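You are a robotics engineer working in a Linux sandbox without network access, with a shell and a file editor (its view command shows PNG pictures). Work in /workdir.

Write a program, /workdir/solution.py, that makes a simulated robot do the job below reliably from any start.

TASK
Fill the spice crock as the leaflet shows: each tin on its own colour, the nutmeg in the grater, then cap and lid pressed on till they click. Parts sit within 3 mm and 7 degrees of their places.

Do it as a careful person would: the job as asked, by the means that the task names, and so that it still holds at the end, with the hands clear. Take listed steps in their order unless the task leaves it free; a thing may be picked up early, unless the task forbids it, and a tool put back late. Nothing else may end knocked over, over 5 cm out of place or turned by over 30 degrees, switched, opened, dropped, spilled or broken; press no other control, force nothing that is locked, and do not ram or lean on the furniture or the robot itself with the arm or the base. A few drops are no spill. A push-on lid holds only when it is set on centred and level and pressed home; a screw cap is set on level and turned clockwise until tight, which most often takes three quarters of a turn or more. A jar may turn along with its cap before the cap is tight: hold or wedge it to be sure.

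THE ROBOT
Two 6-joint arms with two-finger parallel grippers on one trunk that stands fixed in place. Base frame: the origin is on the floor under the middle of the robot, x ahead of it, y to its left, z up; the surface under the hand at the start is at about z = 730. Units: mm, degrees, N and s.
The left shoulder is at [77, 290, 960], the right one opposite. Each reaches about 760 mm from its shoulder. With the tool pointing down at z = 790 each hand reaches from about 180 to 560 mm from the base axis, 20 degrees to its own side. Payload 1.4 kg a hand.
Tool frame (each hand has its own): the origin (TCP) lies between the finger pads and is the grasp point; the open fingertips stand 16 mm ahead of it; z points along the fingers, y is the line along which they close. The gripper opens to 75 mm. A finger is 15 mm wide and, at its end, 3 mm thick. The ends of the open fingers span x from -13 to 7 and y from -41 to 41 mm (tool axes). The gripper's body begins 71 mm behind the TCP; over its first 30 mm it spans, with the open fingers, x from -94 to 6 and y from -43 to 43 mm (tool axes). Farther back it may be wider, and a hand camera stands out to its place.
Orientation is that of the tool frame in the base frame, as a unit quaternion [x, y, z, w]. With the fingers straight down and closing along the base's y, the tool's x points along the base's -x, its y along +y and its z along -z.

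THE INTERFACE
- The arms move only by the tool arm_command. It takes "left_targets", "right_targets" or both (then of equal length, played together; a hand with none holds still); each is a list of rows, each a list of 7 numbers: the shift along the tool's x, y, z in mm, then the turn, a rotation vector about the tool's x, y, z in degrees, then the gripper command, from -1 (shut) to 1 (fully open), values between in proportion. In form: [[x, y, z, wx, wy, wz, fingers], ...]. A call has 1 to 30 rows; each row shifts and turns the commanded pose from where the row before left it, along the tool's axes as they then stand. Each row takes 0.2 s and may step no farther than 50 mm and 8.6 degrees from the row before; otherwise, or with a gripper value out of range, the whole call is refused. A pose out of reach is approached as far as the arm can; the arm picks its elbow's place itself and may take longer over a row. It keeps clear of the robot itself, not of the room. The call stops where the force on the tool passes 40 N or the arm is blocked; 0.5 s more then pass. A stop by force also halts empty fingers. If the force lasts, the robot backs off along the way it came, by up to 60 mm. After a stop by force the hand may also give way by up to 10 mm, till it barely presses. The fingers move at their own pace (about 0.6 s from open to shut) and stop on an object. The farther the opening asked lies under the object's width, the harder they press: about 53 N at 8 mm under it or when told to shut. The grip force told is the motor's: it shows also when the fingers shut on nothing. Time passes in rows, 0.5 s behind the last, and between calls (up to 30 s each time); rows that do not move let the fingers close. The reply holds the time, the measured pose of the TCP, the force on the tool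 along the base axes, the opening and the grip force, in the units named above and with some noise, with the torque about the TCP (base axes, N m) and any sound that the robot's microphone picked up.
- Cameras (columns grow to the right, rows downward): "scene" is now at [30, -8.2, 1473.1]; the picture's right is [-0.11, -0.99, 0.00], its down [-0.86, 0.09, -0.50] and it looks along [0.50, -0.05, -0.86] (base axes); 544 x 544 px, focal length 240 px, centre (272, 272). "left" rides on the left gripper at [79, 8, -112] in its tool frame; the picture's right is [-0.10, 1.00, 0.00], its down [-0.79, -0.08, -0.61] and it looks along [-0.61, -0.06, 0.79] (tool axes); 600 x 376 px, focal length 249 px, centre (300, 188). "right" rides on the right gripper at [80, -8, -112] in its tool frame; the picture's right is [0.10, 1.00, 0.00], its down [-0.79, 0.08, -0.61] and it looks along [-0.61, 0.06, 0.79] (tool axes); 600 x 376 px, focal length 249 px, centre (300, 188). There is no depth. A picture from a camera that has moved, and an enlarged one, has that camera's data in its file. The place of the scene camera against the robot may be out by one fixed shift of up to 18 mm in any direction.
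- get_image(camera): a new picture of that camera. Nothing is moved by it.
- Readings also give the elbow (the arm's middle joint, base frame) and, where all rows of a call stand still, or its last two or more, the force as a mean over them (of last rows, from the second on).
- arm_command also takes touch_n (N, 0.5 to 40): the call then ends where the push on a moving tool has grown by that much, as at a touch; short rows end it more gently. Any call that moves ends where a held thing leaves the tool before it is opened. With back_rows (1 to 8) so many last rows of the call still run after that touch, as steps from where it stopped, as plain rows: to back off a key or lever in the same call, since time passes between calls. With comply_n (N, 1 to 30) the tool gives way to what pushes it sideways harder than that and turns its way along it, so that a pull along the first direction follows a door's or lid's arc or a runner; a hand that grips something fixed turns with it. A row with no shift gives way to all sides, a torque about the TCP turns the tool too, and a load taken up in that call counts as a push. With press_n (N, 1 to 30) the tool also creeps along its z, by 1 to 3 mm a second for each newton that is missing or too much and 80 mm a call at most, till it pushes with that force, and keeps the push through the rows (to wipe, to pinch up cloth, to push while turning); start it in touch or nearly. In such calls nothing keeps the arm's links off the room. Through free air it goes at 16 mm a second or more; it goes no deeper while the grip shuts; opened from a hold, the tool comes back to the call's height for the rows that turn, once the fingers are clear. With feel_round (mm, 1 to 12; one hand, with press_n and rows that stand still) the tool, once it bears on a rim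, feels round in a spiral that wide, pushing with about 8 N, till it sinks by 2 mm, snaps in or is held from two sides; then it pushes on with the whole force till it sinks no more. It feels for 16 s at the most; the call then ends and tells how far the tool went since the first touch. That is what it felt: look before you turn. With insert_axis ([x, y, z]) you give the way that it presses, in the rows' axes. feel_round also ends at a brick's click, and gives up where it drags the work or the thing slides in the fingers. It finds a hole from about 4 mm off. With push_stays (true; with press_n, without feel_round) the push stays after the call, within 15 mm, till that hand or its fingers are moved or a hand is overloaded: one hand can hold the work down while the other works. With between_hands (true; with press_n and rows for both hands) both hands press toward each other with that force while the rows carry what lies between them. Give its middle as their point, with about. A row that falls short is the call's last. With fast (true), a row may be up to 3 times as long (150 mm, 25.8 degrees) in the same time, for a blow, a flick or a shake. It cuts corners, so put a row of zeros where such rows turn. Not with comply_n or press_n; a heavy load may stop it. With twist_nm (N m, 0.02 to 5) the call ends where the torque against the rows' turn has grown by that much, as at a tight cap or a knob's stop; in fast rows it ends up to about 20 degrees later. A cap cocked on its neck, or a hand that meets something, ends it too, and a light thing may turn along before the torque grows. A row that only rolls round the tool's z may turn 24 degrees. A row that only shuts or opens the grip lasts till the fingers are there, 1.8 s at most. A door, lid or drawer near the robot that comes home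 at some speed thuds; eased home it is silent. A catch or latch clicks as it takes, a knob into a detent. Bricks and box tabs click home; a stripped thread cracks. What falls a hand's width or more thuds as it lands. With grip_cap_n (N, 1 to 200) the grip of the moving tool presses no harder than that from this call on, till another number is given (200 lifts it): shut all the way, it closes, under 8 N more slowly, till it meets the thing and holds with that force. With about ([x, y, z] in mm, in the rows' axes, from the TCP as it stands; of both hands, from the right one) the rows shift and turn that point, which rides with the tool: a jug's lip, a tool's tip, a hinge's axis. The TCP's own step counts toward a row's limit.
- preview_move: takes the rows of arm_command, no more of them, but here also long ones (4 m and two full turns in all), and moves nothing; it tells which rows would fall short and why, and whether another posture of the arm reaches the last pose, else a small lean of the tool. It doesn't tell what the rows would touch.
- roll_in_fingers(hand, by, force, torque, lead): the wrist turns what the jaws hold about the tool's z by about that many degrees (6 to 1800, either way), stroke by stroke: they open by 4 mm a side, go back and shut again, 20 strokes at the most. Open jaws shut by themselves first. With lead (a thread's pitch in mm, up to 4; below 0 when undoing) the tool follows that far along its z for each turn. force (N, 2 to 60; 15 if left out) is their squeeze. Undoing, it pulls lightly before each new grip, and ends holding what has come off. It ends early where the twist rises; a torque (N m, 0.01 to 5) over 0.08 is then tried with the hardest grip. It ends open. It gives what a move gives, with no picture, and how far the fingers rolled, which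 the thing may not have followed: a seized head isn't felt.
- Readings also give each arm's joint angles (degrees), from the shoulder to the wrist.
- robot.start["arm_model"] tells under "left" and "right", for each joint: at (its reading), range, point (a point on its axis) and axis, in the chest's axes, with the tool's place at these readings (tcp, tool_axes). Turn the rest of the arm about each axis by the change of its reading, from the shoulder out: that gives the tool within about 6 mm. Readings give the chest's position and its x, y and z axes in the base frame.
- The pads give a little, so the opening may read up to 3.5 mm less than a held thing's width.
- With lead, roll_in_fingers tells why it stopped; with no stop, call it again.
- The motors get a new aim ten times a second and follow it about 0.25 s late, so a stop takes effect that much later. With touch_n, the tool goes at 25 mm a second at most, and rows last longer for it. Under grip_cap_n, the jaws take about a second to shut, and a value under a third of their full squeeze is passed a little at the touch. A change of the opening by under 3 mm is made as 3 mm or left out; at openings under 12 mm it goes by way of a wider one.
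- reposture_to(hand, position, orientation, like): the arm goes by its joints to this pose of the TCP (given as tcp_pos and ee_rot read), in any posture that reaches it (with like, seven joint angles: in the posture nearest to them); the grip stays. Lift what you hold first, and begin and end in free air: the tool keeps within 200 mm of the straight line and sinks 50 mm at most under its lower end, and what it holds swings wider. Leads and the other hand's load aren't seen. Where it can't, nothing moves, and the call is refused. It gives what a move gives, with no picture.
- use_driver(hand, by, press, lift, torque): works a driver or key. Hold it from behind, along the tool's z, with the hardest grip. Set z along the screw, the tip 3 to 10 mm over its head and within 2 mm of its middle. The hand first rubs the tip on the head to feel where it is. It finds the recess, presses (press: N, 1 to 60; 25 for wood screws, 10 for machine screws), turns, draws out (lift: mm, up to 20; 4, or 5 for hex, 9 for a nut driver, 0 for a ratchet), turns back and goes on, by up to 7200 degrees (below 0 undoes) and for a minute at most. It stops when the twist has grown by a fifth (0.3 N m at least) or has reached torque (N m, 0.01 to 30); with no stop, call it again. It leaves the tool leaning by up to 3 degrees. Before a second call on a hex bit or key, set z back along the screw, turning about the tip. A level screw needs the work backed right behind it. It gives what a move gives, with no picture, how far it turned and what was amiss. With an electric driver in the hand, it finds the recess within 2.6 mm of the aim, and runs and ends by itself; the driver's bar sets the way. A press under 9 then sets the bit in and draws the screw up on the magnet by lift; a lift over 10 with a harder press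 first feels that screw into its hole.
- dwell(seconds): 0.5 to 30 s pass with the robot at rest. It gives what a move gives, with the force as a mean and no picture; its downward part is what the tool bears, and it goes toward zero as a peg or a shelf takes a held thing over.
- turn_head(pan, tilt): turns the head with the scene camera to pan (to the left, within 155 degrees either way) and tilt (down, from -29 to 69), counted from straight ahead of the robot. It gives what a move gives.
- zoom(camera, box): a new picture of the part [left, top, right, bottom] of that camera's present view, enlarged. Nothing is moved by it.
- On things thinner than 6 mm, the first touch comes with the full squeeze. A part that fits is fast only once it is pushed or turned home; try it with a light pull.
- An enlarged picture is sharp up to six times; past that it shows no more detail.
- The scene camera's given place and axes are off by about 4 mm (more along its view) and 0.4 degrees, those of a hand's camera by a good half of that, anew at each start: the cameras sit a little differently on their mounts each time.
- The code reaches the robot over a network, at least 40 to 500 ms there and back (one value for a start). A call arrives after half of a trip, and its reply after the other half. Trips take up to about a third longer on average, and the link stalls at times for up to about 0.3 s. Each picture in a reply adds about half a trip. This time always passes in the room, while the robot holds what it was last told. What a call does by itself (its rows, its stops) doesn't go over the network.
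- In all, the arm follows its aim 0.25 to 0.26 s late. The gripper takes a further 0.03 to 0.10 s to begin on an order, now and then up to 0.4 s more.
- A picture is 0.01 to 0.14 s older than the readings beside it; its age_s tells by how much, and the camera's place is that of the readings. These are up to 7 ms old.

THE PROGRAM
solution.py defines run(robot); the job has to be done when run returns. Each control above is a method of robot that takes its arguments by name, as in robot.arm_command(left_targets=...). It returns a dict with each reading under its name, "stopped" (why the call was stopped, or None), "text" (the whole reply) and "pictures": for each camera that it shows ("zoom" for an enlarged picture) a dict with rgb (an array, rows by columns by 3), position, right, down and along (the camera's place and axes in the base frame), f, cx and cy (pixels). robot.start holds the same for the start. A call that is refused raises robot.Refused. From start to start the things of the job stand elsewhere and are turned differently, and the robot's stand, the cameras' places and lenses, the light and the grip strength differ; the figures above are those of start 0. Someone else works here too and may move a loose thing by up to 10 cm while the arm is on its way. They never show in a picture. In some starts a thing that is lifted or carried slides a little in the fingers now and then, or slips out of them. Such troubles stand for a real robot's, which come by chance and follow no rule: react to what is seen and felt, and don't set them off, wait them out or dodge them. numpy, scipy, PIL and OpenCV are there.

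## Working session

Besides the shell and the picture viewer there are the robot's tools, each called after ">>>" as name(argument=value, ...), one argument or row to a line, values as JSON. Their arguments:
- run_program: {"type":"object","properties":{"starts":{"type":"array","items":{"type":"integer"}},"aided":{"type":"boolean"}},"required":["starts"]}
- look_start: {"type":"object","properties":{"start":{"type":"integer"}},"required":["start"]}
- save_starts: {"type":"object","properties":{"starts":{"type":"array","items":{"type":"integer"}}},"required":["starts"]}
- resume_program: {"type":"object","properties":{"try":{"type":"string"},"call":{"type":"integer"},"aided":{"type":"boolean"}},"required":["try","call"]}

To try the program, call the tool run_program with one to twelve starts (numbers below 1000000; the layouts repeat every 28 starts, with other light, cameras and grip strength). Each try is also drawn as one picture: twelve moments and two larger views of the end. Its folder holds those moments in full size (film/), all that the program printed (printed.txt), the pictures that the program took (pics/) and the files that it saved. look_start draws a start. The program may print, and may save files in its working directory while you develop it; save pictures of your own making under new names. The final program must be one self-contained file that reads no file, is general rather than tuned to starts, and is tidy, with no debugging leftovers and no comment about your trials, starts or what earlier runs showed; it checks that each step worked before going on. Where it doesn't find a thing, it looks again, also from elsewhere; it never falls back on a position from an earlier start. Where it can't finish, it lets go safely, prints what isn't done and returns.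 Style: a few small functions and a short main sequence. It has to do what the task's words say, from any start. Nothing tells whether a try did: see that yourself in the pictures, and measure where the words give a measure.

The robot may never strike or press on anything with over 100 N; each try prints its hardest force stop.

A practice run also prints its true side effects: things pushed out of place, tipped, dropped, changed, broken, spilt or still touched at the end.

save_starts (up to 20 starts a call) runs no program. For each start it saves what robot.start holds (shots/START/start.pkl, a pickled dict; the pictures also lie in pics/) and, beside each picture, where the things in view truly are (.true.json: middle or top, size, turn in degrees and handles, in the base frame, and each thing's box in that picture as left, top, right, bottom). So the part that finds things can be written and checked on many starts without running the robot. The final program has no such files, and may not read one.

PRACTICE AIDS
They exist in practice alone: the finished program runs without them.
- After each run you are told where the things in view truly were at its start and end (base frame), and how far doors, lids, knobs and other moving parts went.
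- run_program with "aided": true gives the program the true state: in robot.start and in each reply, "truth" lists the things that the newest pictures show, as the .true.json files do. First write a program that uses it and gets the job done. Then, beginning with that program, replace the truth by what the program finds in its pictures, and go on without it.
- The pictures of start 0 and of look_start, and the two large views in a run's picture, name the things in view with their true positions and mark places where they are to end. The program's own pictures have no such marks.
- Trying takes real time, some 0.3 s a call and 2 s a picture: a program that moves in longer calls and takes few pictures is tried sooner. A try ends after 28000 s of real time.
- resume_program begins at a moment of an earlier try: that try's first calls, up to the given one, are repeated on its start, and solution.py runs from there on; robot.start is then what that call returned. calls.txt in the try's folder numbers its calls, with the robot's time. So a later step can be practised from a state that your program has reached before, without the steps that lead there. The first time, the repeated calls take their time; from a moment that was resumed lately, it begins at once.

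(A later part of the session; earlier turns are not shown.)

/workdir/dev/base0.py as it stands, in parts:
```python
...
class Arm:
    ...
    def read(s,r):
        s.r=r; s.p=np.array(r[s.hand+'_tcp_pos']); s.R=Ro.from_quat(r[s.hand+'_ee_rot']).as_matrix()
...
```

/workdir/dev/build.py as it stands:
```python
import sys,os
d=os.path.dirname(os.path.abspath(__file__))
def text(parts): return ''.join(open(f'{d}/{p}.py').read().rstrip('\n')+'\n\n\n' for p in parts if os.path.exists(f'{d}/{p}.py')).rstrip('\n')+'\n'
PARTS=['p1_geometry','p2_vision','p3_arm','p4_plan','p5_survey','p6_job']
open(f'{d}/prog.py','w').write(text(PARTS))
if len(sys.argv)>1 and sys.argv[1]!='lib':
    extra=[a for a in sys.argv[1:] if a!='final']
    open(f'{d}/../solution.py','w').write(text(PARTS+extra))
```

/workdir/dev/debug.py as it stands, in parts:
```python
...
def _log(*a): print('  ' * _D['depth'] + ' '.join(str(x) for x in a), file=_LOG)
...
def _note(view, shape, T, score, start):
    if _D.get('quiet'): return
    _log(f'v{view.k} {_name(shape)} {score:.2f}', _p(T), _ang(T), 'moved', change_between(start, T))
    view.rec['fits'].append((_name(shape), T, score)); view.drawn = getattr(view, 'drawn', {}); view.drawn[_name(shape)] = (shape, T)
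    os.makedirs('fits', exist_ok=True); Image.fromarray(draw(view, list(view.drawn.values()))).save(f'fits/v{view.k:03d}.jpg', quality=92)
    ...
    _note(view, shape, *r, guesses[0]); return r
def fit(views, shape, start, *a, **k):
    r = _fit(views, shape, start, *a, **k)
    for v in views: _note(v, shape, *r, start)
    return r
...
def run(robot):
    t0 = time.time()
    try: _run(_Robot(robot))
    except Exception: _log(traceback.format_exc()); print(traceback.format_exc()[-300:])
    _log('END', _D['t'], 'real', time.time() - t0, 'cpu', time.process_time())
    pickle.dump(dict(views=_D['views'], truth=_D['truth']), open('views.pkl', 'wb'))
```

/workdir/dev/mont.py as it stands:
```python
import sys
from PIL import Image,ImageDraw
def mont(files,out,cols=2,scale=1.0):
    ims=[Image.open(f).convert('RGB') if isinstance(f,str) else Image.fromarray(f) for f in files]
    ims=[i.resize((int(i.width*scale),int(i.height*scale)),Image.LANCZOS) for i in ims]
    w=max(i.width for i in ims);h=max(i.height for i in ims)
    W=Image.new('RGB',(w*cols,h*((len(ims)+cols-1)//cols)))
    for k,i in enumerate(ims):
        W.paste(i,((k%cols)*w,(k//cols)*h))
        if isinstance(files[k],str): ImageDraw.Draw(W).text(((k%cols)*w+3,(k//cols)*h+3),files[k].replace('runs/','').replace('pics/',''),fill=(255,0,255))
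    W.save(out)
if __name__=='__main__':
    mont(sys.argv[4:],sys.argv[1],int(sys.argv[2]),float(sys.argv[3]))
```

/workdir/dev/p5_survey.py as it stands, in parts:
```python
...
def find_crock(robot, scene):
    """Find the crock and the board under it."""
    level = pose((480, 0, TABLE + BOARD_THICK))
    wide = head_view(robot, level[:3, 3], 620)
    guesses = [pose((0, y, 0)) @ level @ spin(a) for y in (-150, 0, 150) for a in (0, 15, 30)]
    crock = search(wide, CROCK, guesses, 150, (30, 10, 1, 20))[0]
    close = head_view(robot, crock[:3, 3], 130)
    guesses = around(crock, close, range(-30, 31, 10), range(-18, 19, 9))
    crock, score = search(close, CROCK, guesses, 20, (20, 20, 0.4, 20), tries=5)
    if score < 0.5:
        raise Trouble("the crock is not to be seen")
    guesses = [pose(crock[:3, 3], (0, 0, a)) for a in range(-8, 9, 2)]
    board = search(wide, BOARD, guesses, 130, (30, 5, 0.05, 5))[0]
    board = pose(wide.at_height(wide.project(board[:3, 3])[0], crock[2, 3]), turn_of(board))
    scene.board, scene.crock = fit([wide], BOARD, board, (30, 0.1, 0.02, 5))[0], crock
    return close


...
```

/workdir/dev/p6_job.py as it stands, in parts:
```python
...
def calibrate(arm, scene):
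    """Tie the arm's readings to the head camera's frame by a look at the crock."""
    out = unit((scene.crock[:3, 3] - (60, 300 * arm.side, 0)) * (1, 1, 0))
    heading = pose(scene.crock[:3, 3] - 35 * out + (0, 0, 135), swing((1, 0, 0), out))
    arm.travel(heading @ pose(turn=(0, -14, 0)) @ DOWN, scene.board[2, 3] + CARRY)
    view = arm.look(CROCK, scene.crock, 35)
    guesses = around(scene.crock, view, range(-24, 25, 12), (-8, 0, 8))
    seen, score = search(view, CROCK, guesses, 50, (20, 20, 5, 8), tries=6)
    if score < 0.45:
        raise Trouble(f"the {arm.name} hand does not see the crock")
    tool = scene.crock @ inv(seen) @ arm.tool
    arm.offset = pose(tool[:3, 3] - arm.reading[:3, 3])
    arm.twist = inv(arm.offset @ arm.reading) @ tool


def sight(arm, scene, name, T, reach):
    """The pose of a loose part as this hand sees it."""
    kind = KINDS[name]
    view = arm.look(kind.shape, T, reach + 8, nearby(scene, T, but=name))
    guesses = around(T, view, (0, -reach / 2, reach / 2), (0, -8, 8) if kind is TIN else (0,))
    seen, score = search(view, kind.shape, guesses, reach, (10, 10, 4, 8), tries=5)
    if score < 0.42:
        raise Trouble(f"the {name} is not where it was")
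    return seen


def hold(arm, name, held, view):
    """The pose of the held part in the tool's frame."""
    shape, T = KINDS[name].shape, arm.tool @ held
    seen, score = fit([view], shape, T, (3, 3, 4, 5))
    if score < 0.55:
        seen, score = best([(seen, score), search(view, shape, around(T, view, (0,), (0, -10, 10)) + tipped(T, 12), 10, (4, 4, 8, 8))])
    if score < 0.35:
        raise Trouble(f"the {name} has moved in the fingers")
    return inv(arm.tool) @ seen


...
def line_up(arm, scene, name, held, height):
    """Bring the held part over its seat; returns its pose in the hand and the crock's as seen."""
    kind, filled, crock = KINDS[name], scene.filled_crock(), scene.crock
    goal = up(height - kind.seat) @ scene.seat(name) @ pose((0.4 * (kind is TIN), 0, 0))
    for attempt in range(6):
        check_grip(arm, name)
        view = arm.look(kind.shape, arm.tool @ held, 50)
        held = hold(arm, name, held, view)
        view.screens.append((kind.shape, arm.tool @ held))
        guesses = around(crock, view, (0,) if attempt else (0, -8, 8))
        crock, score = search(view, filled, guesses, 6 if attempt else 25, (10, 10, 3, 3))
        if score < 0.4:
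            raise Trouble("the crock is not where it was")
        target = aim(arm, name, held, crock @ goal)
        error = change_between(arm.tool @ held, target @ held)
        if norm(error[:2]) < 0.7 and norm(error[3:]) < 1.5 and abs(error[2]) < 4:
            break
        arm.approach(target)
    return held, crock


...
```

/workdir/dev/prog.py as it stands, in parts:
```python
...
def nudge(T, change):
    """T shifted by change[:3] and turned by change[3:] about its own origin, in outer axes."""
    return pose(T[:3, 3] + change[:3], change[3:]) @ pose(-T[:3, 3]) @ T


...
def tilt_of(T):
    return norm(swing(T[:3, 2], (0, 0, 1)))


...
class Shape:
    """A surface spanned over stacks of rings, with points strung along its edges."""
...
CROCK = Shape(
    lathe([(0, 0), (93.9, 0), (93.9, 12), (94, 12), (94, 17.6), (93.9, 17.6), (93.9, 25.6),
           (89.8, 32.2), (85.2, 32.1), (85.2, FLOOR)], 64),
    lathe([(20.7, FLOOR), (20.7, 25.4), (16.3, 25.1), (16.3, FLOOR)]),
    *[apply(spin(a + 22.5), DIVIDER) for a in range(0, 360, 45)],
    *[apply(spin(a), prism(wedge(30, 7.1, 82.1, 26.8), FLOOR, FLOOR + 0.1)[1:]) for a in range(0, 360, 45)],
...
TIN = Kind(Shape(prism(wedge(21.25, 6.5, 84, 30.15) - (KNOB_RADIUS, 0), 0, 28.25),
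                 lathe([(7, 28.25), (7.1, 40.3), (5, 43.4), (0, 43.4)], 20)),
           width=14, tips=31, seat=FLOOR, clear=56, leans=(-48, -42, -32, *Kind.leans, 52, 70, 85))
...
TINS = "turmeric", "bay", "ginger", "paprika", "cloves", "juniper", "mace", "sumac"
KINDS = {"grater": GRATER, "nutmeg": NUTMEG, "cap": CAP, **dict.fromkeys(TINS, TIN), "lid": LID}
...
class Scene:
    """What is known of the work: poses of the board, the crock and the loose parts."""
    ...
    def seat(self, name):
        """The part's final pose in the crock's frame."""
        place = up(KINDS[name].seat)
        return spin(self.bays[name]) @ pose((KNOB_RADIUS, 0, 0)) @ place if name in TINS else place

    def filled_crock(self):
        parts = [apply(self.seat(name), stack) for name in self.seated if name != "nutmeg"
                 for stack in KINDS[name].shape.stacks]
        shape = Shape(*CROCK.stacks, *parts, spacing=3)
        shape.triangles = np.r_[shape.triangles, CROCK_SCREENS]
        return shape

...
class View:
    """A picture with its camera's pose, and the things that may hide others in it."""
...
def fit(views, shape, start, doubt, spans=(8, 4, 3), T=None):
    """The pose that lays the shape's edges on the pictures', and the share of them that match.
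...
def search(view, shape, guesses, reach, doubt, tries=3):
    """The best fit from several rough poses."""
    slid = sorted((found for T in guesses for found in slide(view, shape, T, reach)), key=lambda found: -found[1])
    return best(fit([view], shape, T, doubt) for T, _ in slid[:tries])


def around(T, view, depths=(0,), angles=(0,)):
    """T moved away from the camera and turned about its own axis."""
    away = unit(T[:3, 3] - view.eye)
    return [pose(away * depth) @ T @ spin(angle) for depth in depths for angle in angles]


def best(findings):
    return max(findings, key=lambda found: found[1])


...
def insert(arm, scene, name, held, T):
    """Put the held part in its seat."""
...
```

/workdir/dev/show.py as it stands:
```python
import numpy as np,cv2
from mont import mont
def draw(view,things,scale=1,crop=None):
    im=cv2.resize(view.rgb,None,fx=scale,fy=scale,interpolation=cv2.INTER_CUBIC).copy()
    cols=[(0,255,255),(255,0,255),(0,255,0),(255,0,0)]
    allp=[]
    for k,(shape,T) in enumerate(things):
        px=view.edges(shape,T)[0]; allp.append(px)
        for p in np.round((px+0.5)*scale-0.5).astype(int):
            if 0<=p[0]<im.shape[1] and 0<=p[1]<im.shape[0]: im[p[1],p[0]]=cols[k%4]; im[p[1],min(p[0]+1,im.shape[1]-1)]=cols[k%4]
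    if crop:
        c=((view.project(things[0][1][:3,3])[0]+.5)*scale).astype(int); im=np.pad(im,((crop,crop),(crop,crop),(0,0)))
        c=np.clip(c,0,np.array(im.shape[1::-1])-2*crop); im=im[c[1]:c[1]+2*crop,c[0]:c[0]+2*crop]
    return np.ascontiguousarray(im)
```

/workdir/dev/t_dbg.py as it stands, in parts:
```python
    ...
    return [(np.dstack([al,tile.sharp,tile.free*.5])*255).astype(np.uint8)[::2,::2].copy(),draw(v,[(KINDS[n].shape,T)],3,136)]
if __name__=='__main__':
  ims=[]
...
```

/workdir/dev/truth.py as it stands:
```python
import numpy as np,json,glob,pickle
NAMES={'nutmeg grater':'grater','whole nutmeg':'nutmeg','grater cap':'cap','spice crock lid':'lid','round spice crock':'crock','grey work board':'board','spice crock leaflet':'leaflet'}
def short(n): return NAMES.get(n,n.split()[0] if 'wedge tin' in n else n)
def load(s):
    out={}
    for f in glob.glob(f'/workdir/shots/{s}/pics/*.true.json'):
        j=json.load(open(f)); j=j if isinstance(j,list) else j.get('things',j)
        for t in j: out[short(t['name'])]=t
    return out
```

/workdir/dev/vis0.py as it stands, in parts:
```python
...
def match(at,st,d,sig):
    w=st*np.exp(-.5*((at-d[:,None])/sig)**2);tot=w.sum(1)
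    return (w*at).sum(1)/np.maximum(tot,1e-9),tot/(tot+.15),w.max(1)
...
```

View /tmp/m1.png

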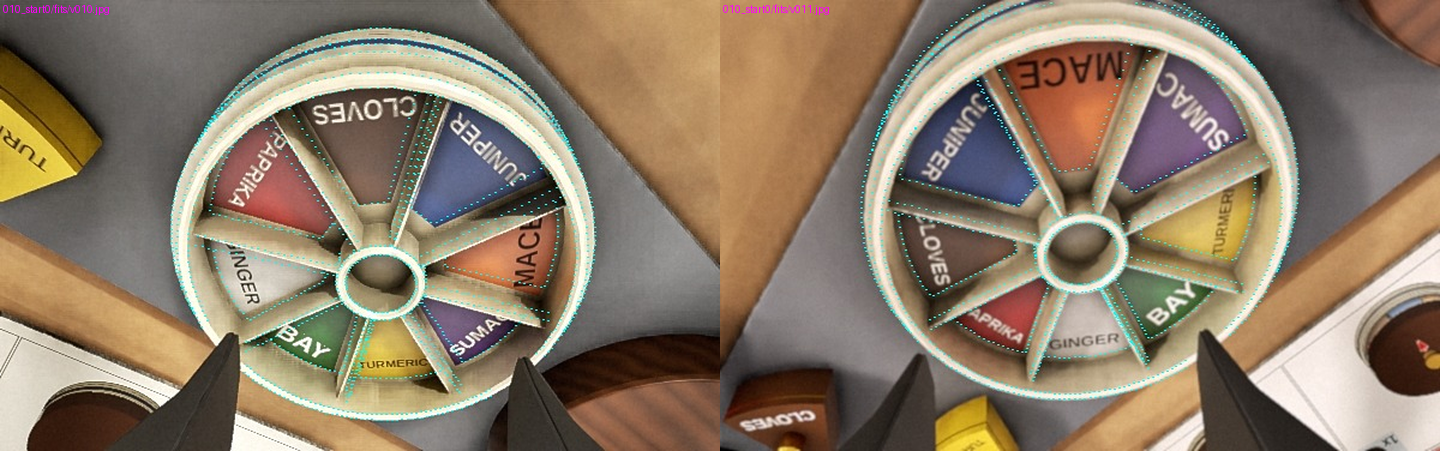

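```bash
cd /workdir; python3 - <<'E'
p='/workdir/dev/p2_vision.py'; s=open(p).read()
s=s.replace('''def around(''','''def locate(view, shape, T, reach, doubt):
    """The best fit near T: search, then jolt the fit for as long as that improves it."""
    found = search(view, shape, around(T, view, (0, -reach / 2, reach / 2)), reach, doubt)
    size = np.ptp(shape.corners[:, 0])
    depth, angle = norm(T[:3, 3] - view.eye) * min(4 / size, 0.06), min(800 / size, 12)
    for _ in range(4):
        T, score = found
        jolts = around(T, view, (-depth, depth)) + around(T, view, (0,), (-angle, angle)) + tipped(T, angle)
        found = best([found] + [fit([view], shape, nudge(P, np.zeros(6)), doubt) for P in jolts])
        if found[1] < score + 0.02:
            break
    return found


def tipped(T, angle):
    return [nudge(T, np.r_[0, 0, 0, x, y, 0] * angle) for x, y in ((1, 0), (-1, 0), (0, 1), (0, -1))]


def around(''').replace("nudge(P, np.zeros(6))","P")
open(p,'w').write(s)
E
python3 dev/build.py lib
cat > dev/replay.py <<'E'
import sys,pickle,time,glob; sys.path.insert(0,'/workdir/dev')
import prog
from prog import *
from show import *
np.set_printoptions(precision=1,suppress=True,linewidth=200)
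def load(run):
    return pickle.load(open(glob.glob(f'/workdir/runs/{run}*/views.pkl')[0],'rb'))
def view(d,k):
    r=d['views'][k]; return View(r['pic'],r['camera'],[(Shape(*s),T) for s,T in r['screens']])
def ang(T): return f'{T[:3,3]} tilt{tilt_of(T):.1f} yaw{np.degrees(np.arctan2(T[1,0],T[0,0])):.1f}'
E
cat > /tmp/a.py <<'E'
import sys; sys.path.insert(0,'/workdir/dev')
from replay import *
d=load('010'); C=d['views'][3]['fits'][0][1]; ims=[]
for k in (10,11):
    v=view(d,k); t=time.time(); T,s=locate(v,CROCK,C,45,(20,20,5,8)); print(ang(T),s,time.time()-t); ims.append(draw(v,[(CROCK,T)]))
mont(ims,'/tmp/m1.png',2,1.2)
E
python3 /tmp/a.py
```

```text
[475.2   4.1 751.5] tilt2.5 yaw2.4 0.6751943646710482 0.8671543598175049
[469.9 -21.  746.4] tilt4.1 yaw4.8 0.5914629701823119 0.8054578304290771
```

```bash
cd /workdir; python3 - <<'E'
p='/workdir/dev/p6_job.py'; s=open(p).read()
s=s.replace('''    guesses = around(scene.crock, view, range(-24, 25, 12), (-8, 0, 8))
    seen, score = search(view, CROCK, guesses, 50, (20, 20, 5, 8), tries=6)
''','''    seen, score = locate(view, CROCK, scene.crock, 45, (20, 20, 5, 8))
''')
s=s.replace('''    guesses = around(T, view, (0, -reach / 2, reach / 2), (0, -8, 8) if kind is TIN else (0,))
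    seen, score = search(view, kind.shape, guesses, reach, (10, 10, 4, 8), tries=5)
''','''    seen, score = locate(view, kind.shape, T, reach, (10, 10, 4, 8))
''')
s=s.replace('''search(view, shape, around(T, view, (0,), (0, -10, 10)) + tipped(T, 12), 10, (4, 4, 8, 8))''','''locate(view, shape, T, 10, (4, 4, 8, 8))''')
s=s.replace('''        guesses = around(crock, view, (0,) if attempt else (0, -8, 8))
        crock, score = search(view, filled, guesses, 6 if attempt else 25, (10, 10, 3, 3))
''','''        crock, score = locate(view, filled, crock, 6 if attempt else 25, (10, 10, 3, 3))
''')
open(p,'w').write(s)
p='/workdir/dev/p5_survey.py'; s=open(p).read()
s=s.replace('''    guesses = around(crock, close, range(-30, 31, 10), range(-18, 19, 9))
    crock, score = search(close, CROCK, guesses, 20, (20, 20, 0.4, 20), tries=5)
''','''    crock, score = locate(close, CROCK, crock, 30, (20, 20, 0.4, 20))
''').replace("search(wide, CROCK, guesses, 150, (30, 10, 1, 20))[0]","search(wide, CROCK, guesses, 150, (30, 10, 0.4, 20))[0]").replace("for a in (0, 15, 30)]","for a in range(0, 45, 9)]")
open(p,'w').write(s)
p='/workdir/dev/debug.py'; s=open(p).read()
s=s.replace('''def fit(views''','''_locate = locate
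def locate(view, shape, T, *a, **k):
    q = _D.get('quiet'); _D['quiet'] = 1
    try: r = _locate(view, shape, T, *a, **k)
    finally: _D['quiet'] = q
    _note(view, shape, *r, T); return r
def fit(views''',1).replace("_log(traceback.format_exc()); print(traceback.format_exc()[-300:])","_log(traceback.format_exc()[-700:]); print(traceback.format_exc()[-100:])")
open(p,'w').write(s)
E
python3 dev/build.py debug
```

```text
(no output)
```

>>> run_program(
  starts=[0],
  aided=true,
)

```text
start 0: the program ran to its end; ended at 420 s after 243 calls; force stops 0; side effects: none; picture: runs/011_start0/film.png
truly, at the start (base frame, mm): round spice crock middle [473.0, -10.0, 759.0], turned -90.0 degrees; paprika wedge tin middle [325.0, -212.0, 752.0], turned 14.0 degrees; ginger wedge tin middle [527.0, -345.0, 764.0], turned -150.0 degrees; bay wedge tin middle [411.0, -311.0, 764.0], turned 91.0 degrees; turmeric wedge tin middle [528.0, -169.0, 764.0], turned 170.0 degrees; sumac wedge tin middle [395.0, -463.0, 764.0], turned 32.0 degrees; mace wedge tin middle [526.0, -263.0, 764.0], turned 135.0 degrees; juniper wedge tin middle [574.0, -437.0, 764.0], turned -90.0 degrees; cloves wedge tin middle [422.0, -207.0, 764.0], turned 140.0 degrees; nutmeg grater middle [537.0, 437.0, 763.0], turned 24.0 degrees; whole nutmeg middle [534.0, 389.0, 752.0], turned -67.0 degrees; grater cap middle [396.0, 386.0, 749.0], turned -45.0 degrees; spice crock lid middle [477.0, 212.0, 775.0], turned -90.0 degrees; grey work board middle [477.0, -10.0, 738.0], turned -90.0 degrees
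truly, at the end (base frame, mm): round spice crock middle [473.0, -10.0, 759.0], turned -90.0 degrees; paprika wedge tin middle [473.0, -62.0, 772.0], turned -90.0 degrees; ginger wedge tin middle [512.0, -47.0, 772.0], turned -45.0 degrees; bay wedge tin middle [526.0, -9.0, 772.0], turned 0.0 degrees; turmeric wedge tin middle [512.0, 28.0, 772.0], turned 44.0 degrees; sumac wedge tin middle [395.0, -463.0, 764.0], turned 32.0 degrees; mace wedge tin middle [526.0, -263.0, 764.0], turned 135.0 degrees; juniper wedge tin middle [574.0, -437.0, 764.0], turned -90.0 degrees; cloves wedge tin middle [437.0, -47.0, 772.0], turned -134.0 degrees; nutmeg grater middle [474.0, -10.0, 771.0], turned 13.0 degrees; whole nutmeg middle [475.0, -11.0, 764.0], turned -124.0 degrees; grater cap middle [474.0, -10.0, 789.0], turned -68.0 degrees; spice crock lid middle [477.0, 212.0, 775.0], turned -90.0 degrees; spice crock leaflet middle [744.0, -62.0, 863.0], turned -85.0 degrees; grey work board middle [477.0, -10.0, 738.0], turned -90.0 degrees
aise Trouble(f"the {name} is not where it was")
<run_path>.Trouble: the juniper is not where it was
```

```bash
cd /workdir; tail -n +18 runs/011_start0/log.txt | cut -c1-210 | head -120; cat runs/011_start0/texts.txt | cut -c1-400 | head -30
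```

```text
[11] calibrate right
  v10 crock 0.67 [475.3   3.7 751.5] tilt2.5 yaw2.4 moved [ 9.8 19.9  5.8  2.1 -1.2  2.4]
calibrate -> offset [ -8.3 -13.   -3.7] twist [1.6 2.2 2. ]
[35] calibrate left
  v11 crock 0.59 [470.1 -21.6 746.7] tilt4.2 yaw4.7 moved [ 4.6 -5.5  1.  -4.1  1.1  4.7]
calibrate -> offset [-5.9 -1.3 -0.6] twist [-2.6  1.8  5.5]
plan -> grater left lean -20 pick q[ 18  39  61  39 -12  22] s444 put [465.5 -16.1 751.8] q[-37  38  59  42   3 -19] s450 final True
[47] pick left grater call 19
  v12 grater 0.46 [532.1 444.5 744.8] tilt2.6 yaw-2.8 moved [ 5.5 13.8 -1.4  1.4  0.2 -2.7]
  approach -> off [ 3.2 -3.5 -0.4 -1.  -0.6  0.6] F[0.1, 0.7, 2.7]
  v13 grater 0.46 [530.9 445.  746.7] tilt2.1 yaw-0.6 moved [-1.2  0.5  1.9  0.  -2.4  2.2]
  shift -> off [-2.5  0.6 -6.1  0.   0.8 -0.7] F[6.9, 2.7, -1.3]
  shift -> off [-0.2  0.4  0.4  0.1 -0.2 -0.4] F[-0.2, -0.6, -2.0]
  reach -> off [-0.2  0.4  0.4  0.1 -0.2 -0.4] F[-0.2, -0.6, -2.0]
  set_fingers -> 0 w 29.9 grip 52.5
  shift -> off [ 3.6  0.5 -1.7  0.3 -0.6 -0.1] F[1.4, 0.0, -3.3]
  v14 grater 0.57 [537.6 445.9 778.8] tilt2.7 yaw1.9 moved [ 2.9  1.1 -2.4  0.4  0.9  2.1]
[59] insert left grater call 28
  approach -> off [ 0.6 -2.2 -0.1 -0.4  0.3  0.7] F[-0.3, -0.2, 0.9]
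  v15 grater 0.53 [464.8 -16.1 795.1] tilt1.2 yaw-10.3 moved [ 0.   0.2 -0.3  0.5  0.4  0.2]
  v15 grater 0.53 [464.8 -16.2 795. ] tilt1.2 yaw1.4 moved [ 0.   0.2 -0.3  0.7  0.3 11.9]
  v15 crock 0.61 [465.3 -14.2 746.7] tilt0.7 yaw-0.0 moved [-0.2  1.9  1.1  0.1  0.8 -0.1]
  aim err [-1.  -1.8  6.3  0.4  0.4 -0. ]
  approach -> off [-0.3  0.6  0.8 -0.1 -0.1  0. ] F[0.2, 1.5, 1.7]
  v16 grater 0.55 [465.1 -14.9 790.1] tilt0.7 yaw1.2 moved [-0.2  0.1  0.1 -0.1  0.1 -0.3]
  v16 crock 0.61 [465.9 -15.1 747.1] tilt0.7 yaw-0.0 moved [ 0.6 -0.9  0.4 -0.2 -0.   0. ]
  aim err [-1.3  0.2  1.  -0.   0.1  0. ]
  approach -> off [ 0.9  0.5 -0.9 -0.1  0.  -0.1] F[-1.3, 0.5, 2.3]
  v17 grater 0.53 [467.1 -15.3 789. ] tilt0.7 yaw1.2 moved [-0.1  0.1  0.   0.1 -0.   0.1]
  v17 grater 0.53 [467.  -15.2 789.1] tilt0.7 yaw1.5 moved [-0.1  0.1  0.1  0.1 -0.   0.3]
  v17 crock 0.60 [465.9 -14.9 747.4] tilt0.7 yaw-0.0 moved [-0.   0.2  0.2  0.  -0.   0. ]
  aim err [ 0.6 -0.3 -0.3 -0.  -0.   0. ]
  aim err [ 1.  -0.3 33.6 -0.  -0.   0. ]
  shift -> off [ 0.8  1.2 -0.6 -0.   0.1 -0. ] F[0.5, -0.4, 1.6]
  CMD 37 {'press_n': 5} stopped: None {} F [-1.7, 1.9, 5.3] w 29.9 [467.5, -11.0, 800.4]
  set_fingers -> 41 w 41.0 grip 0.0
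  shift -> off [ 1.2 -2.2 -5.2 -0.2 -0.3 -0.3] F[0.5, 0.8, -1.9]
plan -> nutmeg left lean -26 pick q[ 10  47  85  66   3 -16] s381 put [465.4 -16.1 793.7] q[-35  44  66  50  -7   3] s432 final True
[79] pick left nutmeg call 41
  v20 nutmeg 0.75 [533.2 396.8 742.3] tilt11.8 yaw0.7 moved [ 8.6 14.4 -3.4 11.9 -0.1  0.5]
  approach -> off [ 1.7 -2.2 -3.2 -0.9  0.1  0.4] F[-1.9, -1.0, 2.6]
  v21 nutmeg 0.84 [532.7 397.8 742. ] tilt12.0 yaw-0.1 moved [-0.4  1.  -0.3  0.2 -0.5 -0.8]
  shift -> off [-1.1  0.1  1.3  0.2  0.3 -0.3] F[-0.7, -2.8, 12.6]
  shift -> off [-1.1  0.   0.9  0.2  0.4 -0.3] F[-8.6, -3.0, 14.1]
  reach -> off [-1.1  0.   0.9  0.2  0.4 -0.3] F[-8.6, -3.0, 14.1]
  set_fingers -> 0 w 18.0 grip 53.3
  shift -> off [-2.4  1.  -6.   0.1  0.3 -0.1] F[-0.3, 1.0, -3.1]
  v22 nutmeg 0.93 [534.1 397.6 770.8] tilt12.1 yaw-0.2 moved [-1.6  1.1 -0.3 -0.2 -0.3 -0.2]
[91] insert left nutmeg call 50
  approach -> off [-3.2 -2.5  0.2 -0.5  0.8 -0.4] F[-1.9, 1.6, 1.9]
  v23 nutmeg 0.80 [464.4 -17.1 809.7] tilt0.5 yaw-66.9 moved [ 0.2 -0.2 -0.2 -0.2 -0.3 -0. ]
  v23 crock 0.55 [466.6 -15.  748.2] tilt0.5 yaw-0.0 moved [ 1.1  1.1  2.6 -0.2 -0.4 -0.1]
  aim err [-1.6 -2.3  3.4  0.2  1.  -0. ]
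  approach -> off [ 0.1  0.8 -1.9 -0.   0.2 -0.1] F[-6.0, 3.3, 1.0]
  v24 nutmeg 0.74 [464.7 -14.6 805.8] tilt0.7 yaw-66.9 moved [-0.9  1.   0.7 -0.2 -0.4 -0. ]
  v24 crock 0.53 [466.8 -15.3 748.5] tilt0.6 yaw0.0 moved [ 0.2 -0.3  0.2 -0.1 -0.1  0. ]
  aim err [-1.5  0.5 -0.7 -0.1 -0.1 -0. ]
  approach -> off [ 1.6  1.2  0.1 -0.4 -0.3 -0. ] F[-1.5, 0.9, 2.1]
  v25 nutmeg 0.79 [467.8 -16.2 806.3] tilt1.1 yaw-66.7 moved [ 0.9 -1.  -0.7 -0.2  0.   0.2]
  v25 crock 0.53 [466.4 -14.9 748. ] tilt0.5 yaw0.0 moved [-0.3  0.4 -0.5  0.1  0.   0. ]
  aim err [ 1.9 -1.3  0.3 -0.7 -0.4 -0. ]
  approach -> off [ 1.3  0.9  0.3  0.3 -0.2 -0.1] F[-1.3, 0.7, 1.3]
  v26 nutmeg 0.80 [466.5 -15.4 806.7] tilt0.8 yaw-66.5 moved [ 0.1 -0.2 -0.1  0.2  0.   0.3]
  v26 crock 0.52 [466.3 -15.1 747.8] tilt0.5 yaw-0.0 moved [-0.2 -0.2 -0.2 -0.2 -0.  -0. ]
  aim err [ 0.8 -0.4  0.9  0.7 -0.1  0. ]
  approach -> off [ 1.1  1.3 -0.4 -0.4  0.1 -0. ] F[-0.2, -0.5, 1.6]
  v27 nutmeg 0.73 [465.6 -14.8 806.6] tilt0.1 yaw-66.0 moved [-0.5  0.5  0.3  0.6  0.3  0.5]
  v27 crock 0.53 [466.5 -15.1 748.1] tilt0.6 yaw-0.0 moved [ 0.2 -0.   0.2  0.1 -0.   0. ]
  aim err [-0.3  0.2  0.6  0.1  0.5  0. ]
  aim err [-0.5  0.3 13.1  0.1  0.5  0. ]
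  shift -> off [ 1.3  1.5 -0.4  0.3  0.   0.1] F[0.1, -0.6, 2.2]
  set_fingers -> 30 w 30.2 grip 0.0
  shift -> off [ 2.3 -0.2 -4.1 -0.5 -0.6  0.1] F[3.2, -2.9, -1.5]
plan -> cap left lean -20 pick q[ 16  65 116  72  -4   0] s275 put [465.4 -16.1 781.7] q[-38  39  58  40   7 -30] s452 final True
[116] pick left cap call 66
  v30 cap 0.74 [393.  390.7 743.6] tilt1.0 yaw0.2 moved [ 5.5 11.3 -2.1  0.6  0.1  1.3]
  approach -> off [ 3.  -1.7  0.1 -0.7 -0.2  0.3] F[-0.2, -0.3, 2.5]
  v31 cap 0.74 [392.8 391.  743.6] tilt1.1 yaw0.4 moved [-0.2  0.3 -0.1  0.1  0.2  0.2]
  shift -> off [-0.9  0.3 -1.1 -0.2  0.3  0.2] F[-3.0, -1.9, 3.4]
  reach -> off [-0.9  0.3 -1.1 -0.2  0.3  0.2] F[-3.0, -1.9, 3.4]
  set_fingers -> 0 w 36.7 grip 53.1
  shift -> off [ 1.5  0.2 -2.4  0.2 -0.6 -0.1] F[1.4, 0.4, -2.3]
  v32 cap 0.80 [394.4 393.3 776.3] tilt0.8 yaw0.3 moved [-1.4  1.1 -0.5 -0.9  0.3 -0.1]
[127] insert left cap call 74
  approach -> off [-0.9 -1.9  0.2 -0.8  0.1  0.8] F[0.1, 0.6, 1.6]
  v33 cap 0.68 [459.5 -17.7 806.9] tilt1.2 yaw-22.4 moved [ 0.5 -0.1 -0.6  0.2  0.4  0.1]
  v33 crock 0.55 [465.4 -15.1 746.3] tilt1.5 yaw0.0 moved [-0.1  1.   0.7 -0.3  1.5 -0. ]
  aim err [-7.3 -2.8  4.6  0.2 -0.3 -0. ]
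  approach -> off [-0.6  0.6 -1.4  0.2 -0.   0.1] F[1.0, -0.6, 1.8]
  v34 cap 0.72 [466.2 -14.6 801.7] tilt1.5 yaw-22.5 moved [-0.2  0.1  0.1  0.2  0.2 -0.2]
  v34 crock 0.56 [465.5 -15.8 747.1] tilt1.4 yaw-0.1 moved [ 0.1 -0.7  0.8 -0.  -0.1 -0.1]
  aim err [-0.6  0.8 -1.3  0.5  0.2 -0. ]
  approach -> off [ 1.2  0.6  0.1 -0.1  0.1 -0.1] F[-2.6, 1.6, 1.2]
  v35 cap 0.64 [466.7 -14.9 804.4] tilt1.5 yaw-21.8 moved [-1.   0.4  0.7  0.3  0.2  0.8]
  v35 crock 0.56 [465.6 -14.9 746.9] tilt1.4 yaw0.0 moved [ 0.1  0.9 -0.2  0.1  0.   0.1]
  aim err [-0.3 -0.2  1.5  0.1  0.2 -0. ]
  aim err [ 0.2 -0.2 19.5  0.1  0.2 -0. ]
  shift -> off [ 0.7  0.3  0.1  0.2  0.  -0.2] F[1.3, -2.0, 5.5]
  CMD 83 {'press_n': 28} stopped: None {'heard': 'snap'} F [-7.0, 5.0, 27.7] w 36.7 [471.1, -14.1, 797.5]
  set_fingers -> 48 w 47.9 grip 0.1
  shift -> off [ 2.2 -1.7 -8.1 -0.2 -0.2 -0. ] F[0.4, -1.0, -2.9]
plan -> turmeric right lean -14 pick q[17 40 60 35 -9 35] s446 put [303.  -15.7 733.7] q[ 49  55  91  44  14 -54] s363 final False
[155] pick right turmeric call 88
  v38 tin 0.81 [ 515.1 -175.8  744.7] tilt1.2 yaw170.1 moved [-2.3 -0.9 -1.4  1.3  1.4 -0. ]
  approach -> off [ 1.8 -3.1 -0.8 -0.6 -0.3 -0.4] F[-2.0, -1.1, 1.4]
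  v39 tin 0.76 [ 515.  -175.   744.8] tilt1.4 yaw170.3 moved [-0.1  0.8  0.1  0.2  0.1  0.2]
  shift -> off [ 1.6  1.7 -0.2  0.  -0.2 -0.1] F[-1.9, -2.2, 2.0]
  shift -> off [-1.1  0.4 -3.  -0.   0.3 -0.2] F[3.4, 1.3, 0.4]
  shift -> off [ 0.6  0.3 -1.6  0.1  0.  -0.2] F[-1.0, 0.1, -2.0]
  reach -> off [ 0.6  0.3 -1.6  0.1  0.  -0.2] F[-1.0, 0.1, -2.0]
  set_fingers -> 0 w 13.0 grip 53.0
  shift -> off [ 1.7  0.4 -2.1  0.2 -0.4 -0.1] F[-0.3, 0.0, -3.1]
  v40 tin 0.36 [ 514.8 -173.2  781.1] tilt1.3 yaw172.5 moved [-1.1  1.6  3.1 -0.3 -1.8  2.2]
  v40 tin 0.72 [ 519.5 -173.4  778.9] tilt1.6 yaw171.1 moved [ 3.5  1.4  1.   0.2 -0.2  0.9]
[168] set_down right turmeric call 98
  v41 tin 0.80 [302.1 -16.6 764.8] tilt0.3 yaw-70.3 moved [-0.1  0.2 -0.1  0.2 -0.  -2.6]
  aim err [-0.9 -0.9 31.2 -0.1 -0.3 -2.8]
  approach -> off [ 0.3 -1.8  0.3  0.2 -0.3  1. ] F[0.8, -0.3, 1.8]
  aim err [ 0.5 -1.7 12.3  0.2 -0.3  1. ]
  shift -> off [-1.6 -0.5 -0.7 -0.2  0.2  0.4] F[-0.7, -1.7, 1.4]
time: 76.4
left_tcp_pos: [467.5, -11.0, 800.4]
left_ee_rot: [0.164, 0.965, -0.078, 0.19]
left_force: [-1.7, 1.9, 5.3]
left_mean force: [-1.8, 0.77, 6.85]
left_wrist_torque: [0.1, -0.01, 0.03]
left_width: 29.9
left_grip_force: 53.4
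left_joint angles: [36.5, 49.4, 0.0, 76.2, 30.7, 91.8, 16.8]
left_elbow: [237.0, 169.0, 1131.9]
right_tcp_pos: [155.4, -540.3, 997.7]
right_ee_rot: [0.251, 0.968, 0.007, 0.022]
right_force: [0.1, -1.2, 0.2]
right_mean force: [0.64, -0.62, 0.22]
right_wrist_torque: [-0.01, 0.03, -0.01]
right_width: 74.9
right_grip_force: 0.0
right_joint angles: [-64.3, 3.9, 0.0, 96.2, 78.9, 87.6, -35.2]
right_elbow: [76.0, -334.1, 1223.0]
left joints allow a turn about the tool's z of: [140.0, -100.0]
chest position: [-0.2, -0.0, 959.9]
chest axes: [[1.0, 0.0, 0.0002], [0.0, 1.0, 0.0], [-0.0002, 0.0, 1.0]]
head pan, tilt: [0.0, 58.0]
```

```bash
cd /workdir; tail -n +138 runs/011_start0/log.txt | grep -v "approach ->\|shift ->\|reach ->\|set_fingers" | cut -c1-170 | grep -v "^  v.* tin 0.[6-9]\|^  v.* crock 0.[5-9]" | head -90; python3 dev/mont.py /tmp/m1.png 3 .8 runs/011_start0/fits/v0{13,14,17,27,35}.jpg $(ls runs/011_start0/fits/* | tail -4)
```

```text
  CMD 104 {'press_n': 3} stopped: None {} F [-1.5, -1.0, 6.3] w 13.0 [312.9, -6.7, 783.4]
plan -> turmeric left lean -26 pick q[-46  56  94  53 -24  48] s351 put [504.7  23.2 751.9] q[-34  39  60  43  18 -47] s447 final True
[193] pick left turmeric call 107
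[207] insert left turmeric call 116
  v45 tin 0.54 [505.5  22.6 811.3] tilt0.4 yaw45.6 moved [ 0.7  0.3 -0.7  0.2 -0.1  0.4]
  v45 tin 0.54 [505.7  22.6 811.1] tilt0.3 yaw45.7 moved [ 0.9  0.3 -0.9  0.3 -0.1  0.5]
  aim err [-1.  -3.6  8.8  0.8 -2.1  0.5]
  v46 tin 0.57 [505.   27.5 801.1] tilt2.8 yaw45.4 moved [-0.6 -0.2  0.4 -0.2  0.2 -0.2]
  aim err [-2.3  1.2 -1.2 -0.2  0.4  0.1]
  v47 tin 0.56 [507.4  27.1 802.4] tilt2.1 yaw45.2 moved [-0.  -0.   0.1 -0.1 -0.  -0. ]
  aim err [ 0.3  0.7 -0.2  0.2 -0.2 -0.1]
  v48 tin 0.53 [507.4  26.5 803.3] tilt2.6 yaw45.1 moved [ 0.1  0.  -0.1  0.1 -0.1 -0. ]
  v48 tin 0.53 [507.4  26.5 803.4] tilt2.6 yaw45.0 moved [ 0.1  0.  -0.   0.1 -0.1 -0.1]
  aim err [ 0.3  0.   0.9 -0.2  0.2 -0.1]
  aim err [ 2.3  1.2 48.7 -0.2  0.2 -0.1]
  CMD 128 {'press_n': 5} stopped: None {} F [-4.3, 1.8, 7.9] w 13.0 [511.6, 25.7, 801.3]
plan -> bay right lean -32 pick q[-10  60  98  36  34 -93] s340 put [521.  -16.1 751.8] q[ 37  35  52  44 -24  40] s463 final True
[241] pick right bay call 133
[255] insert right bay call 142
  aim err [ 0.8 -6.6 11.9 -1.7 -2.2 -1.6]
  v55 crock 0.45 [459.8 -11.3 752.2] tilt3.5 yaw-0.2 moved [-1.6  1.4  3.8  1.4 -0.5  0.1]
  aim err [ 1.6  0.2 -6.2 -1.4  0.7  0.3]
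  v56 crock 0.45 [459.2 -11.8 751.8] tilt3.5 yaw-0.2 moved [-0.6 -0.6 -0.4 -0.   0.1 -0. ]
  aim err [-0.8 -1.2  0.5 -0.1  0.1 -0.2]
  v57 crock 0.49 [459.9 -13.2 748.5] tilt1.6 yaw0.2 moved [ 0.7 -1.3 -3.2 -1.4 -1.3  0.4]
  aim err [ 1.1  0.4  3.5  1.4  0.9 -0.5]
  v58 crock 0.48 [460.3 -12.8 748.7] tilt1.6 yaw0.2 moved [ 0.4  0.3  0.2  0.  -0.1 -0.1]
  aim err [-0.2  0.4 -1.6  0.   0.3 -0. ]
  aim err [ 0.9 -0.7 46.3  0.   0.3 -0. ]
  CMD 156 {'press_n': 5} stopped: None {} F [2.3, 2.7, 6.7] w 13.0 [523.4, -2.0, 805.7]
plan -> ginger right lean -26 pick q[ -1  51  82  53 -20  42] s389 put [504.7 -55.3 751.8] q[ 27  41  63  47  15 -29] s440 final True
[285] pick right ginger call 160
  v63 tin 0.42 [ 517.2 -354.7  781.1] tilt1.9 yaw-148.1 moved [ 2.8  0.4  1.7  0.1 -2.   1.9]
[297] insert right ginger call 170
  aim err [-0.5 -3.2  9.9 -0.4  1.5  0.6]
  aim err [-0.4  0.6 -1.3 -0.   0.5  0.3]
  aim err [ 1.9 -0.5 -0.  -0.  -0.3  0.2]
  aim err [-2.2 -1.1 -1.   0.   0.2 -0. ]
  aim err [ 1.3  1.7  1.7  0.  -0.1 -0. ]
  aim err [-1.8 -0.4 -1.2 -0.   0.   0.1]
  aim err [-1.8 -1.  47.9  0.1 -0.   0.1]
  CMD 187 {'press_n': 5} stopped: None {} F [-4.7, -3.0, 5.7] w 13.0 [509.9, -48.2, 804.3]
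plan -> paprika right lean -14 pick q[ 18  72 118  52  15 -64] s266 put [465.5 -71.6 751.7] q[ 31  41  60  31 -12  50] s447 final True
[333] pick right paprika call 191
[344] insert right paprika call 199
  v75 crock 0.42 [461.2 -12.1 749. ] tilt3.1 yaw0.5 moved [-4.3  4.   3.3  2.5  1.9  0.5]
  aim err [ 0.6 -7.   5.4 -3.2 -1.  -0.4]
  v76 crock 0.41 [460.  -11.6 749.9] tilt3.6 yaw0.0 moved [-1.1  0.5  0.9  0.1  0.5 -0.5]
  aim err [ 0.8 -0.3  0.5 -0.4 -0.5  0.4]
  v77 crock 0.41 [461.  -12.6 747.9] tilt0.9 yaw0.1 moved [ 0.9 -1.  -2.  -2.1 -1.7  0.2]
  aim err [ 0.6 -1.8 -1.4  2.3  1.7 -0.3]
  v78 crock 0.45 [460.6 -12.4 747.3] tilt1.7 yaw0.2 moved [-0.3  0.2 -0.6  0.7  0.4  0.1]
  aim err [-1.1  0.7  2.  -0.9 -0.5  0. ]
  v79 crock 0.44 [460.2 -12.4 747.1] tilt1.7 yaw0.3 moved [-0.4  0.  -0.2 -0.   0.1  0.1]
  aim err [ 1.7  1.1  1.2  0.  -0.3 -0. ]
  v80 crock 0.44 [460.4 -12.1 747. ] tilt1.8 yaw0.3 moved [ 0.2  0.3 -0.1  0.   0.  -0. ]
  aim err [-0.2 -0.9 -0.6 -0.   0.1 -0.1]
  aim err [ 0.2 -2.5 45.6  0.   0.2 -0. ]
  CMD 215 {'press_n': 5} stopped: None {} F [0.4, -0.8, 5.6] w 13.0 [469.2, -57.3, 804.3]
plan -> cloves right lean -14 pick q[16 61 98 51 -7 30] s339 put [426.3 -55.4 751.7] q[ 34  46  70  37  10 -35] s423 final True
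[380] pick right cloves call 219
  v85 tin 0.45 [ 412.1 -209.3  780.2] tilt2.1 yaw142.5 moved [-0.4  2.3  3.   0.9 -1.4  2. ]
[390] insert right cloves call 227
  aim err [ 1.7 -0.8  7.3  1.9  0.9 -1.4]
  aim err [ 1.  -0.9 -0.3 -0.2 -0.1 -0.1]
  aim err [ 0.3 -0.3  0.2  0.1  0.2 -0.4]
  aim err [-1.9 -0.6 48.   0.1  0.2 -0.4]
  CMD 237 {'press_n': 5} stopped: None {} F [-1.1, -1.1, 6.4] w 13.0 [432.7, -42.0, 803.8]
plan -> juniper right lean -26 pick q[-19  29  40  23  26 -63] s485 put [410.  -16.1 751.7] q[ 45  41  61  22 -28  87] s446 final True
[416] pick right juniper call 241
  v91 tin 0.42 [ 572.9 -458.5  749. ] tilt5.2 yaw-89.5 moved [  6.5 -12.6   3.2   0.5  -5.3   0.9]
  TROUBLE the juniper is not where it was
Traceback (most recent call last):
  File "solution.py", line 1021, in run
    try: _run(_Robot(robot))
         ~~~~^^^^^^^^^^^^^^^
  File "solution.py", line 930, in run
    install(robot, arms, scene, name)
    ~~~~~~~^^^^^^^^^^^^^^^^^^^^^^^^^^
  File "solution.py", line 913, in install
    held = pick(arm, scene, name, grasp)
  File "solution.py", line 951, in g
    try: r = f(*a, **k)
             ~^^^^^^^^^
  File "solution.py", line 829, in pick
    T = sight(arm, scene, name, T, 24)
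  File "solution.py", line 799, in sight
    raise Trouble(f"the {name} is not where it was")
<run_path>.Trouble: the juniper is not where it was
```

View /tmp/m1.png

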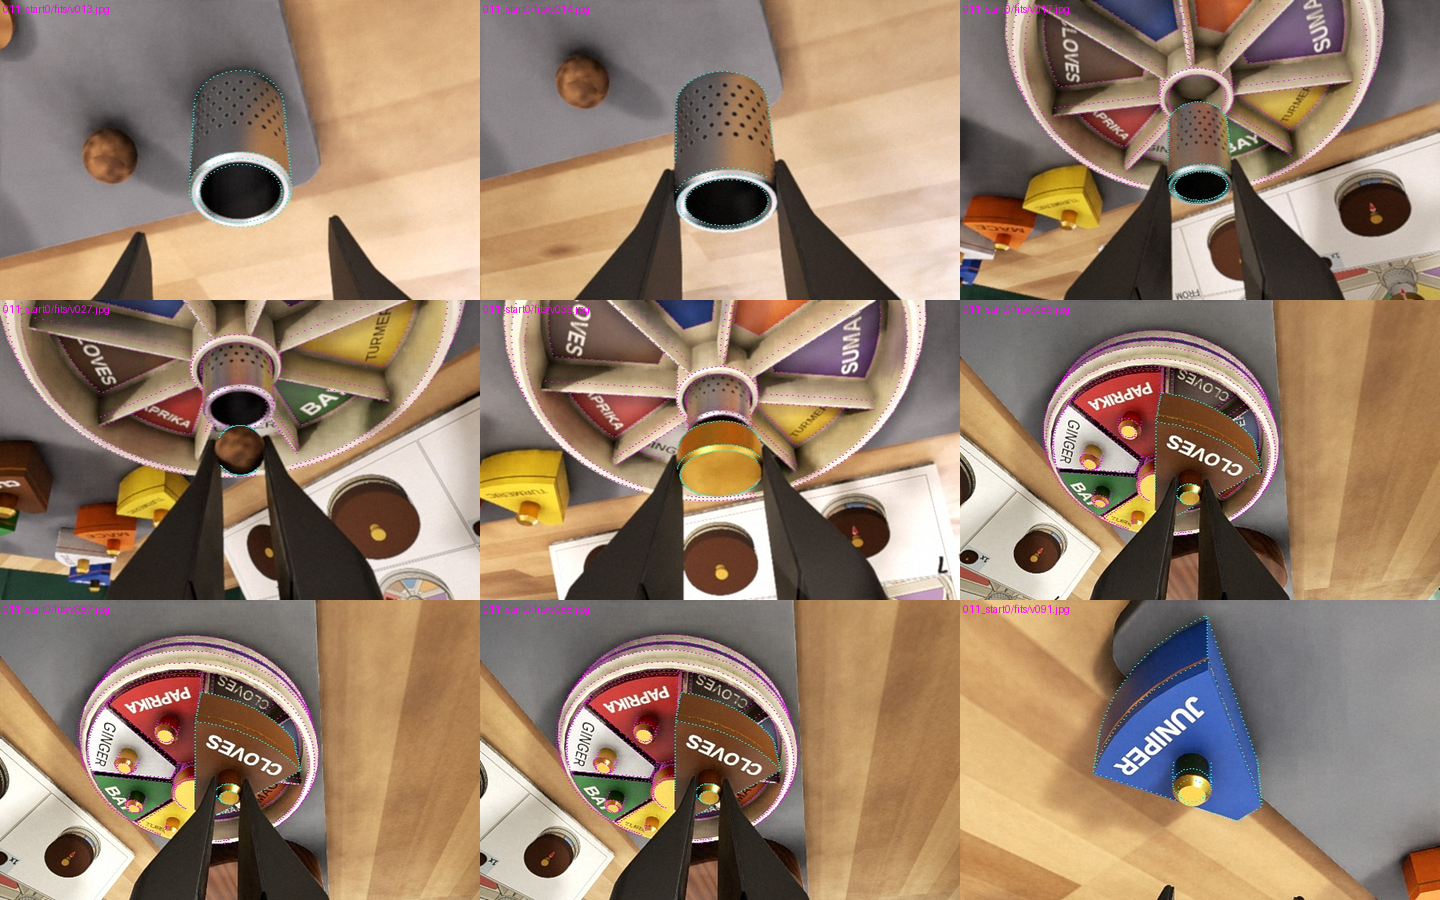

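```bash
cd /workdir; cat > /tmp/a.py <<'E'
import sys; sys.path.insert(0,'/workdir/dev')
from replay import *
d=load('011'); sc=Scene(bays=dict(zip(TINS,[45,0,315,270,225,180,135,90])))
order=list(KINDS); C=None;k=0
V=d['views']
for i in range(12,len(V)):
    for n,T,s in V[i]['fits']:
        if n=='crock': C=T
    if not V[i]['fits'] and not V[i-1]['fits']:
        name=order[k];k+=1; v=view(d,i)
        C2,s=locate(v,CROCK if name=='grater' else sc.filled_crock(),C,8,(10,10,3,3))
        if name!='nutmeg':
            T,s2=locate(v,KINDS[name].shape,C2@sc.seat(name),6,(5,5,3,5)); print(name,round(s,2),round(s2,2),ang(inv(sc.seat(name))@inv(C2)@T))
        sc.seated.append(name)
E
python3 /tmp/a.py
cat > dev/bench.py <<'E'
import sys; sys.path.insert(0,'/workdir/dev')
from replay import *
def cases(run):
    import re
    d=load(run); log=open(glob.glob(f'/workdir/runs/{run}*/log.txt')[0]).read().split('\n'); out=[]; sc=Scene(bays=dict(zip(TINS,[45,0,315,270,225,180,135,90])))
    for a,b in zip(log,log[1:]):
        m=re.match(r'\[\d+\] (pick|insert) \w+ (\w+)',a)
        if not m: continue
        name=m[2]; k=int(re.search(r'v(\d+) ',' '.join(log[log.index(a)+1:log.index(a)+4]))[1]); v=view(d,k); f=d['views'][k]['fits']
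        if m[1]=='pick': out.append((name,v,KINDS[name].shape,f[0][1],(10,10,4,8)))
        else:
            v.screens.append((KINDS[name].shape,[x for x in f if x[0]!='crock'][-1][1])); out.append(('crock',v,sc.filled_crock(),f[-1][1],(10,10,3,3))); sc.seated.append(name)
    return out
def bench(cs,fn,n=6):
    rng=np.random.default_rng(0); res=[];t=time.time()
    for name,v,shape,T,doubt in cs:
        r=[]
        for _ in range(n):
            P=nudge(T,np.r_[rng.normal(0,8,3).clip(-16,16),rng.normal(0,2.5,3)]); r.append(fn(v,shape,P,28,doubt))
        res.append((name,r))
    print('time/call %.2f'%((time.time()-t)/n/len(cs)))
    return res
def summary(res,ref=None):
    tops=[max(s for _,s in r) for _,r in res]
    if ref: tops=np.maximum(tops,ref)
    print(' '.join(f'{n[:3]}:{sum(s>top-.03 for _,s in r)}@{top:.2f}' for (n,r),top in zip(res,tops)), 'total',sum(s>top-.03 for (n,r),top in zip(res,tops) for _,s in r),'/',sum(len(r) for _,r in res))
    return list(tops)
if __name__=='__main__':
    cs=cases(sys.argv[1]); ref=summary(bench(cs,locate))
    for sp in ((16,8,4,3),(24,10,4,3)):
        prog.fit.__defaults__=(sp,None); ref=summary(bench(cs,locate),ref)
E
python3 dev/bench.py 011
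```

```text
grater 0.53 0.4 [-3.   2.4  1.2] tilt4.5 yaw-0.9
cap 0.49 0.67 [ 1.6 -0.2  1.8] tilt0.6 yaw11.5
turmeric 0.43 0.4 [ 0.8 -0.2  2.6] tilt0.5 yaw-0.6
bay 0.39 0.41 [1.3 0.8 0.2] tilt1.6 yaw0.3
ginger 0.42 0.53 [0.5 1.3 2.1] tilt0.4 yaw0.2
paprika 0.39 0.57 [ 0.1 -0.3  0.7] tilt1.9 yaw-0.3
cloves 0.49 0.59 [-1.6 -1.3  0.3] tilt1.1 yaw0.2
time/call 0.44
gra:3@0.49 cro:6@0.61 nut:6@0.75 cro:6@0.55 cap:6@0.74 cro:6@0.55 tur:5@0.81 tur:6@0.73 cro:5@0.53 bay:5@0.72 cro:6@0.51 gin:5@0.78 cro:6@0.57 pap:4@0.72 cro:6@0.42 clo:6@0.74 cro:6@0.58 jun:2@0.68 total 95 / 108
time/call 0.44
gra:1@0.49 cro:6@0.61 nut:6@0.75 cro:6@0.55 cap:6@0.74 cro:6@0.55 tur:6@0.81 tur:6@0.73 cro:2@0.53 bay:6@0.72 cro:3@0.52 gin:6@0.78 cro:6@0.57 pap:5@0.72 cro:6@0.42 clo:6@0.74 cro:6@0.58 jun:6@0.68 total 95 / 108
time/call 0.42
gra:0@0.49 cro:6@0.61 nut:6@0.75 cro:6@0.55 cap:6@0.74 cro:6@0.55 tur:6@0.81 tur:6@0.73 cro:3@0.53 bay:6@0.72 cro:4@0.52 gin:6@0.78 cro:6@0.57 pap:6@0.72 cro:6@0.42 clo:6@0.75 cro:6@0.58 jun:6@0.68 total 97 / 108
```

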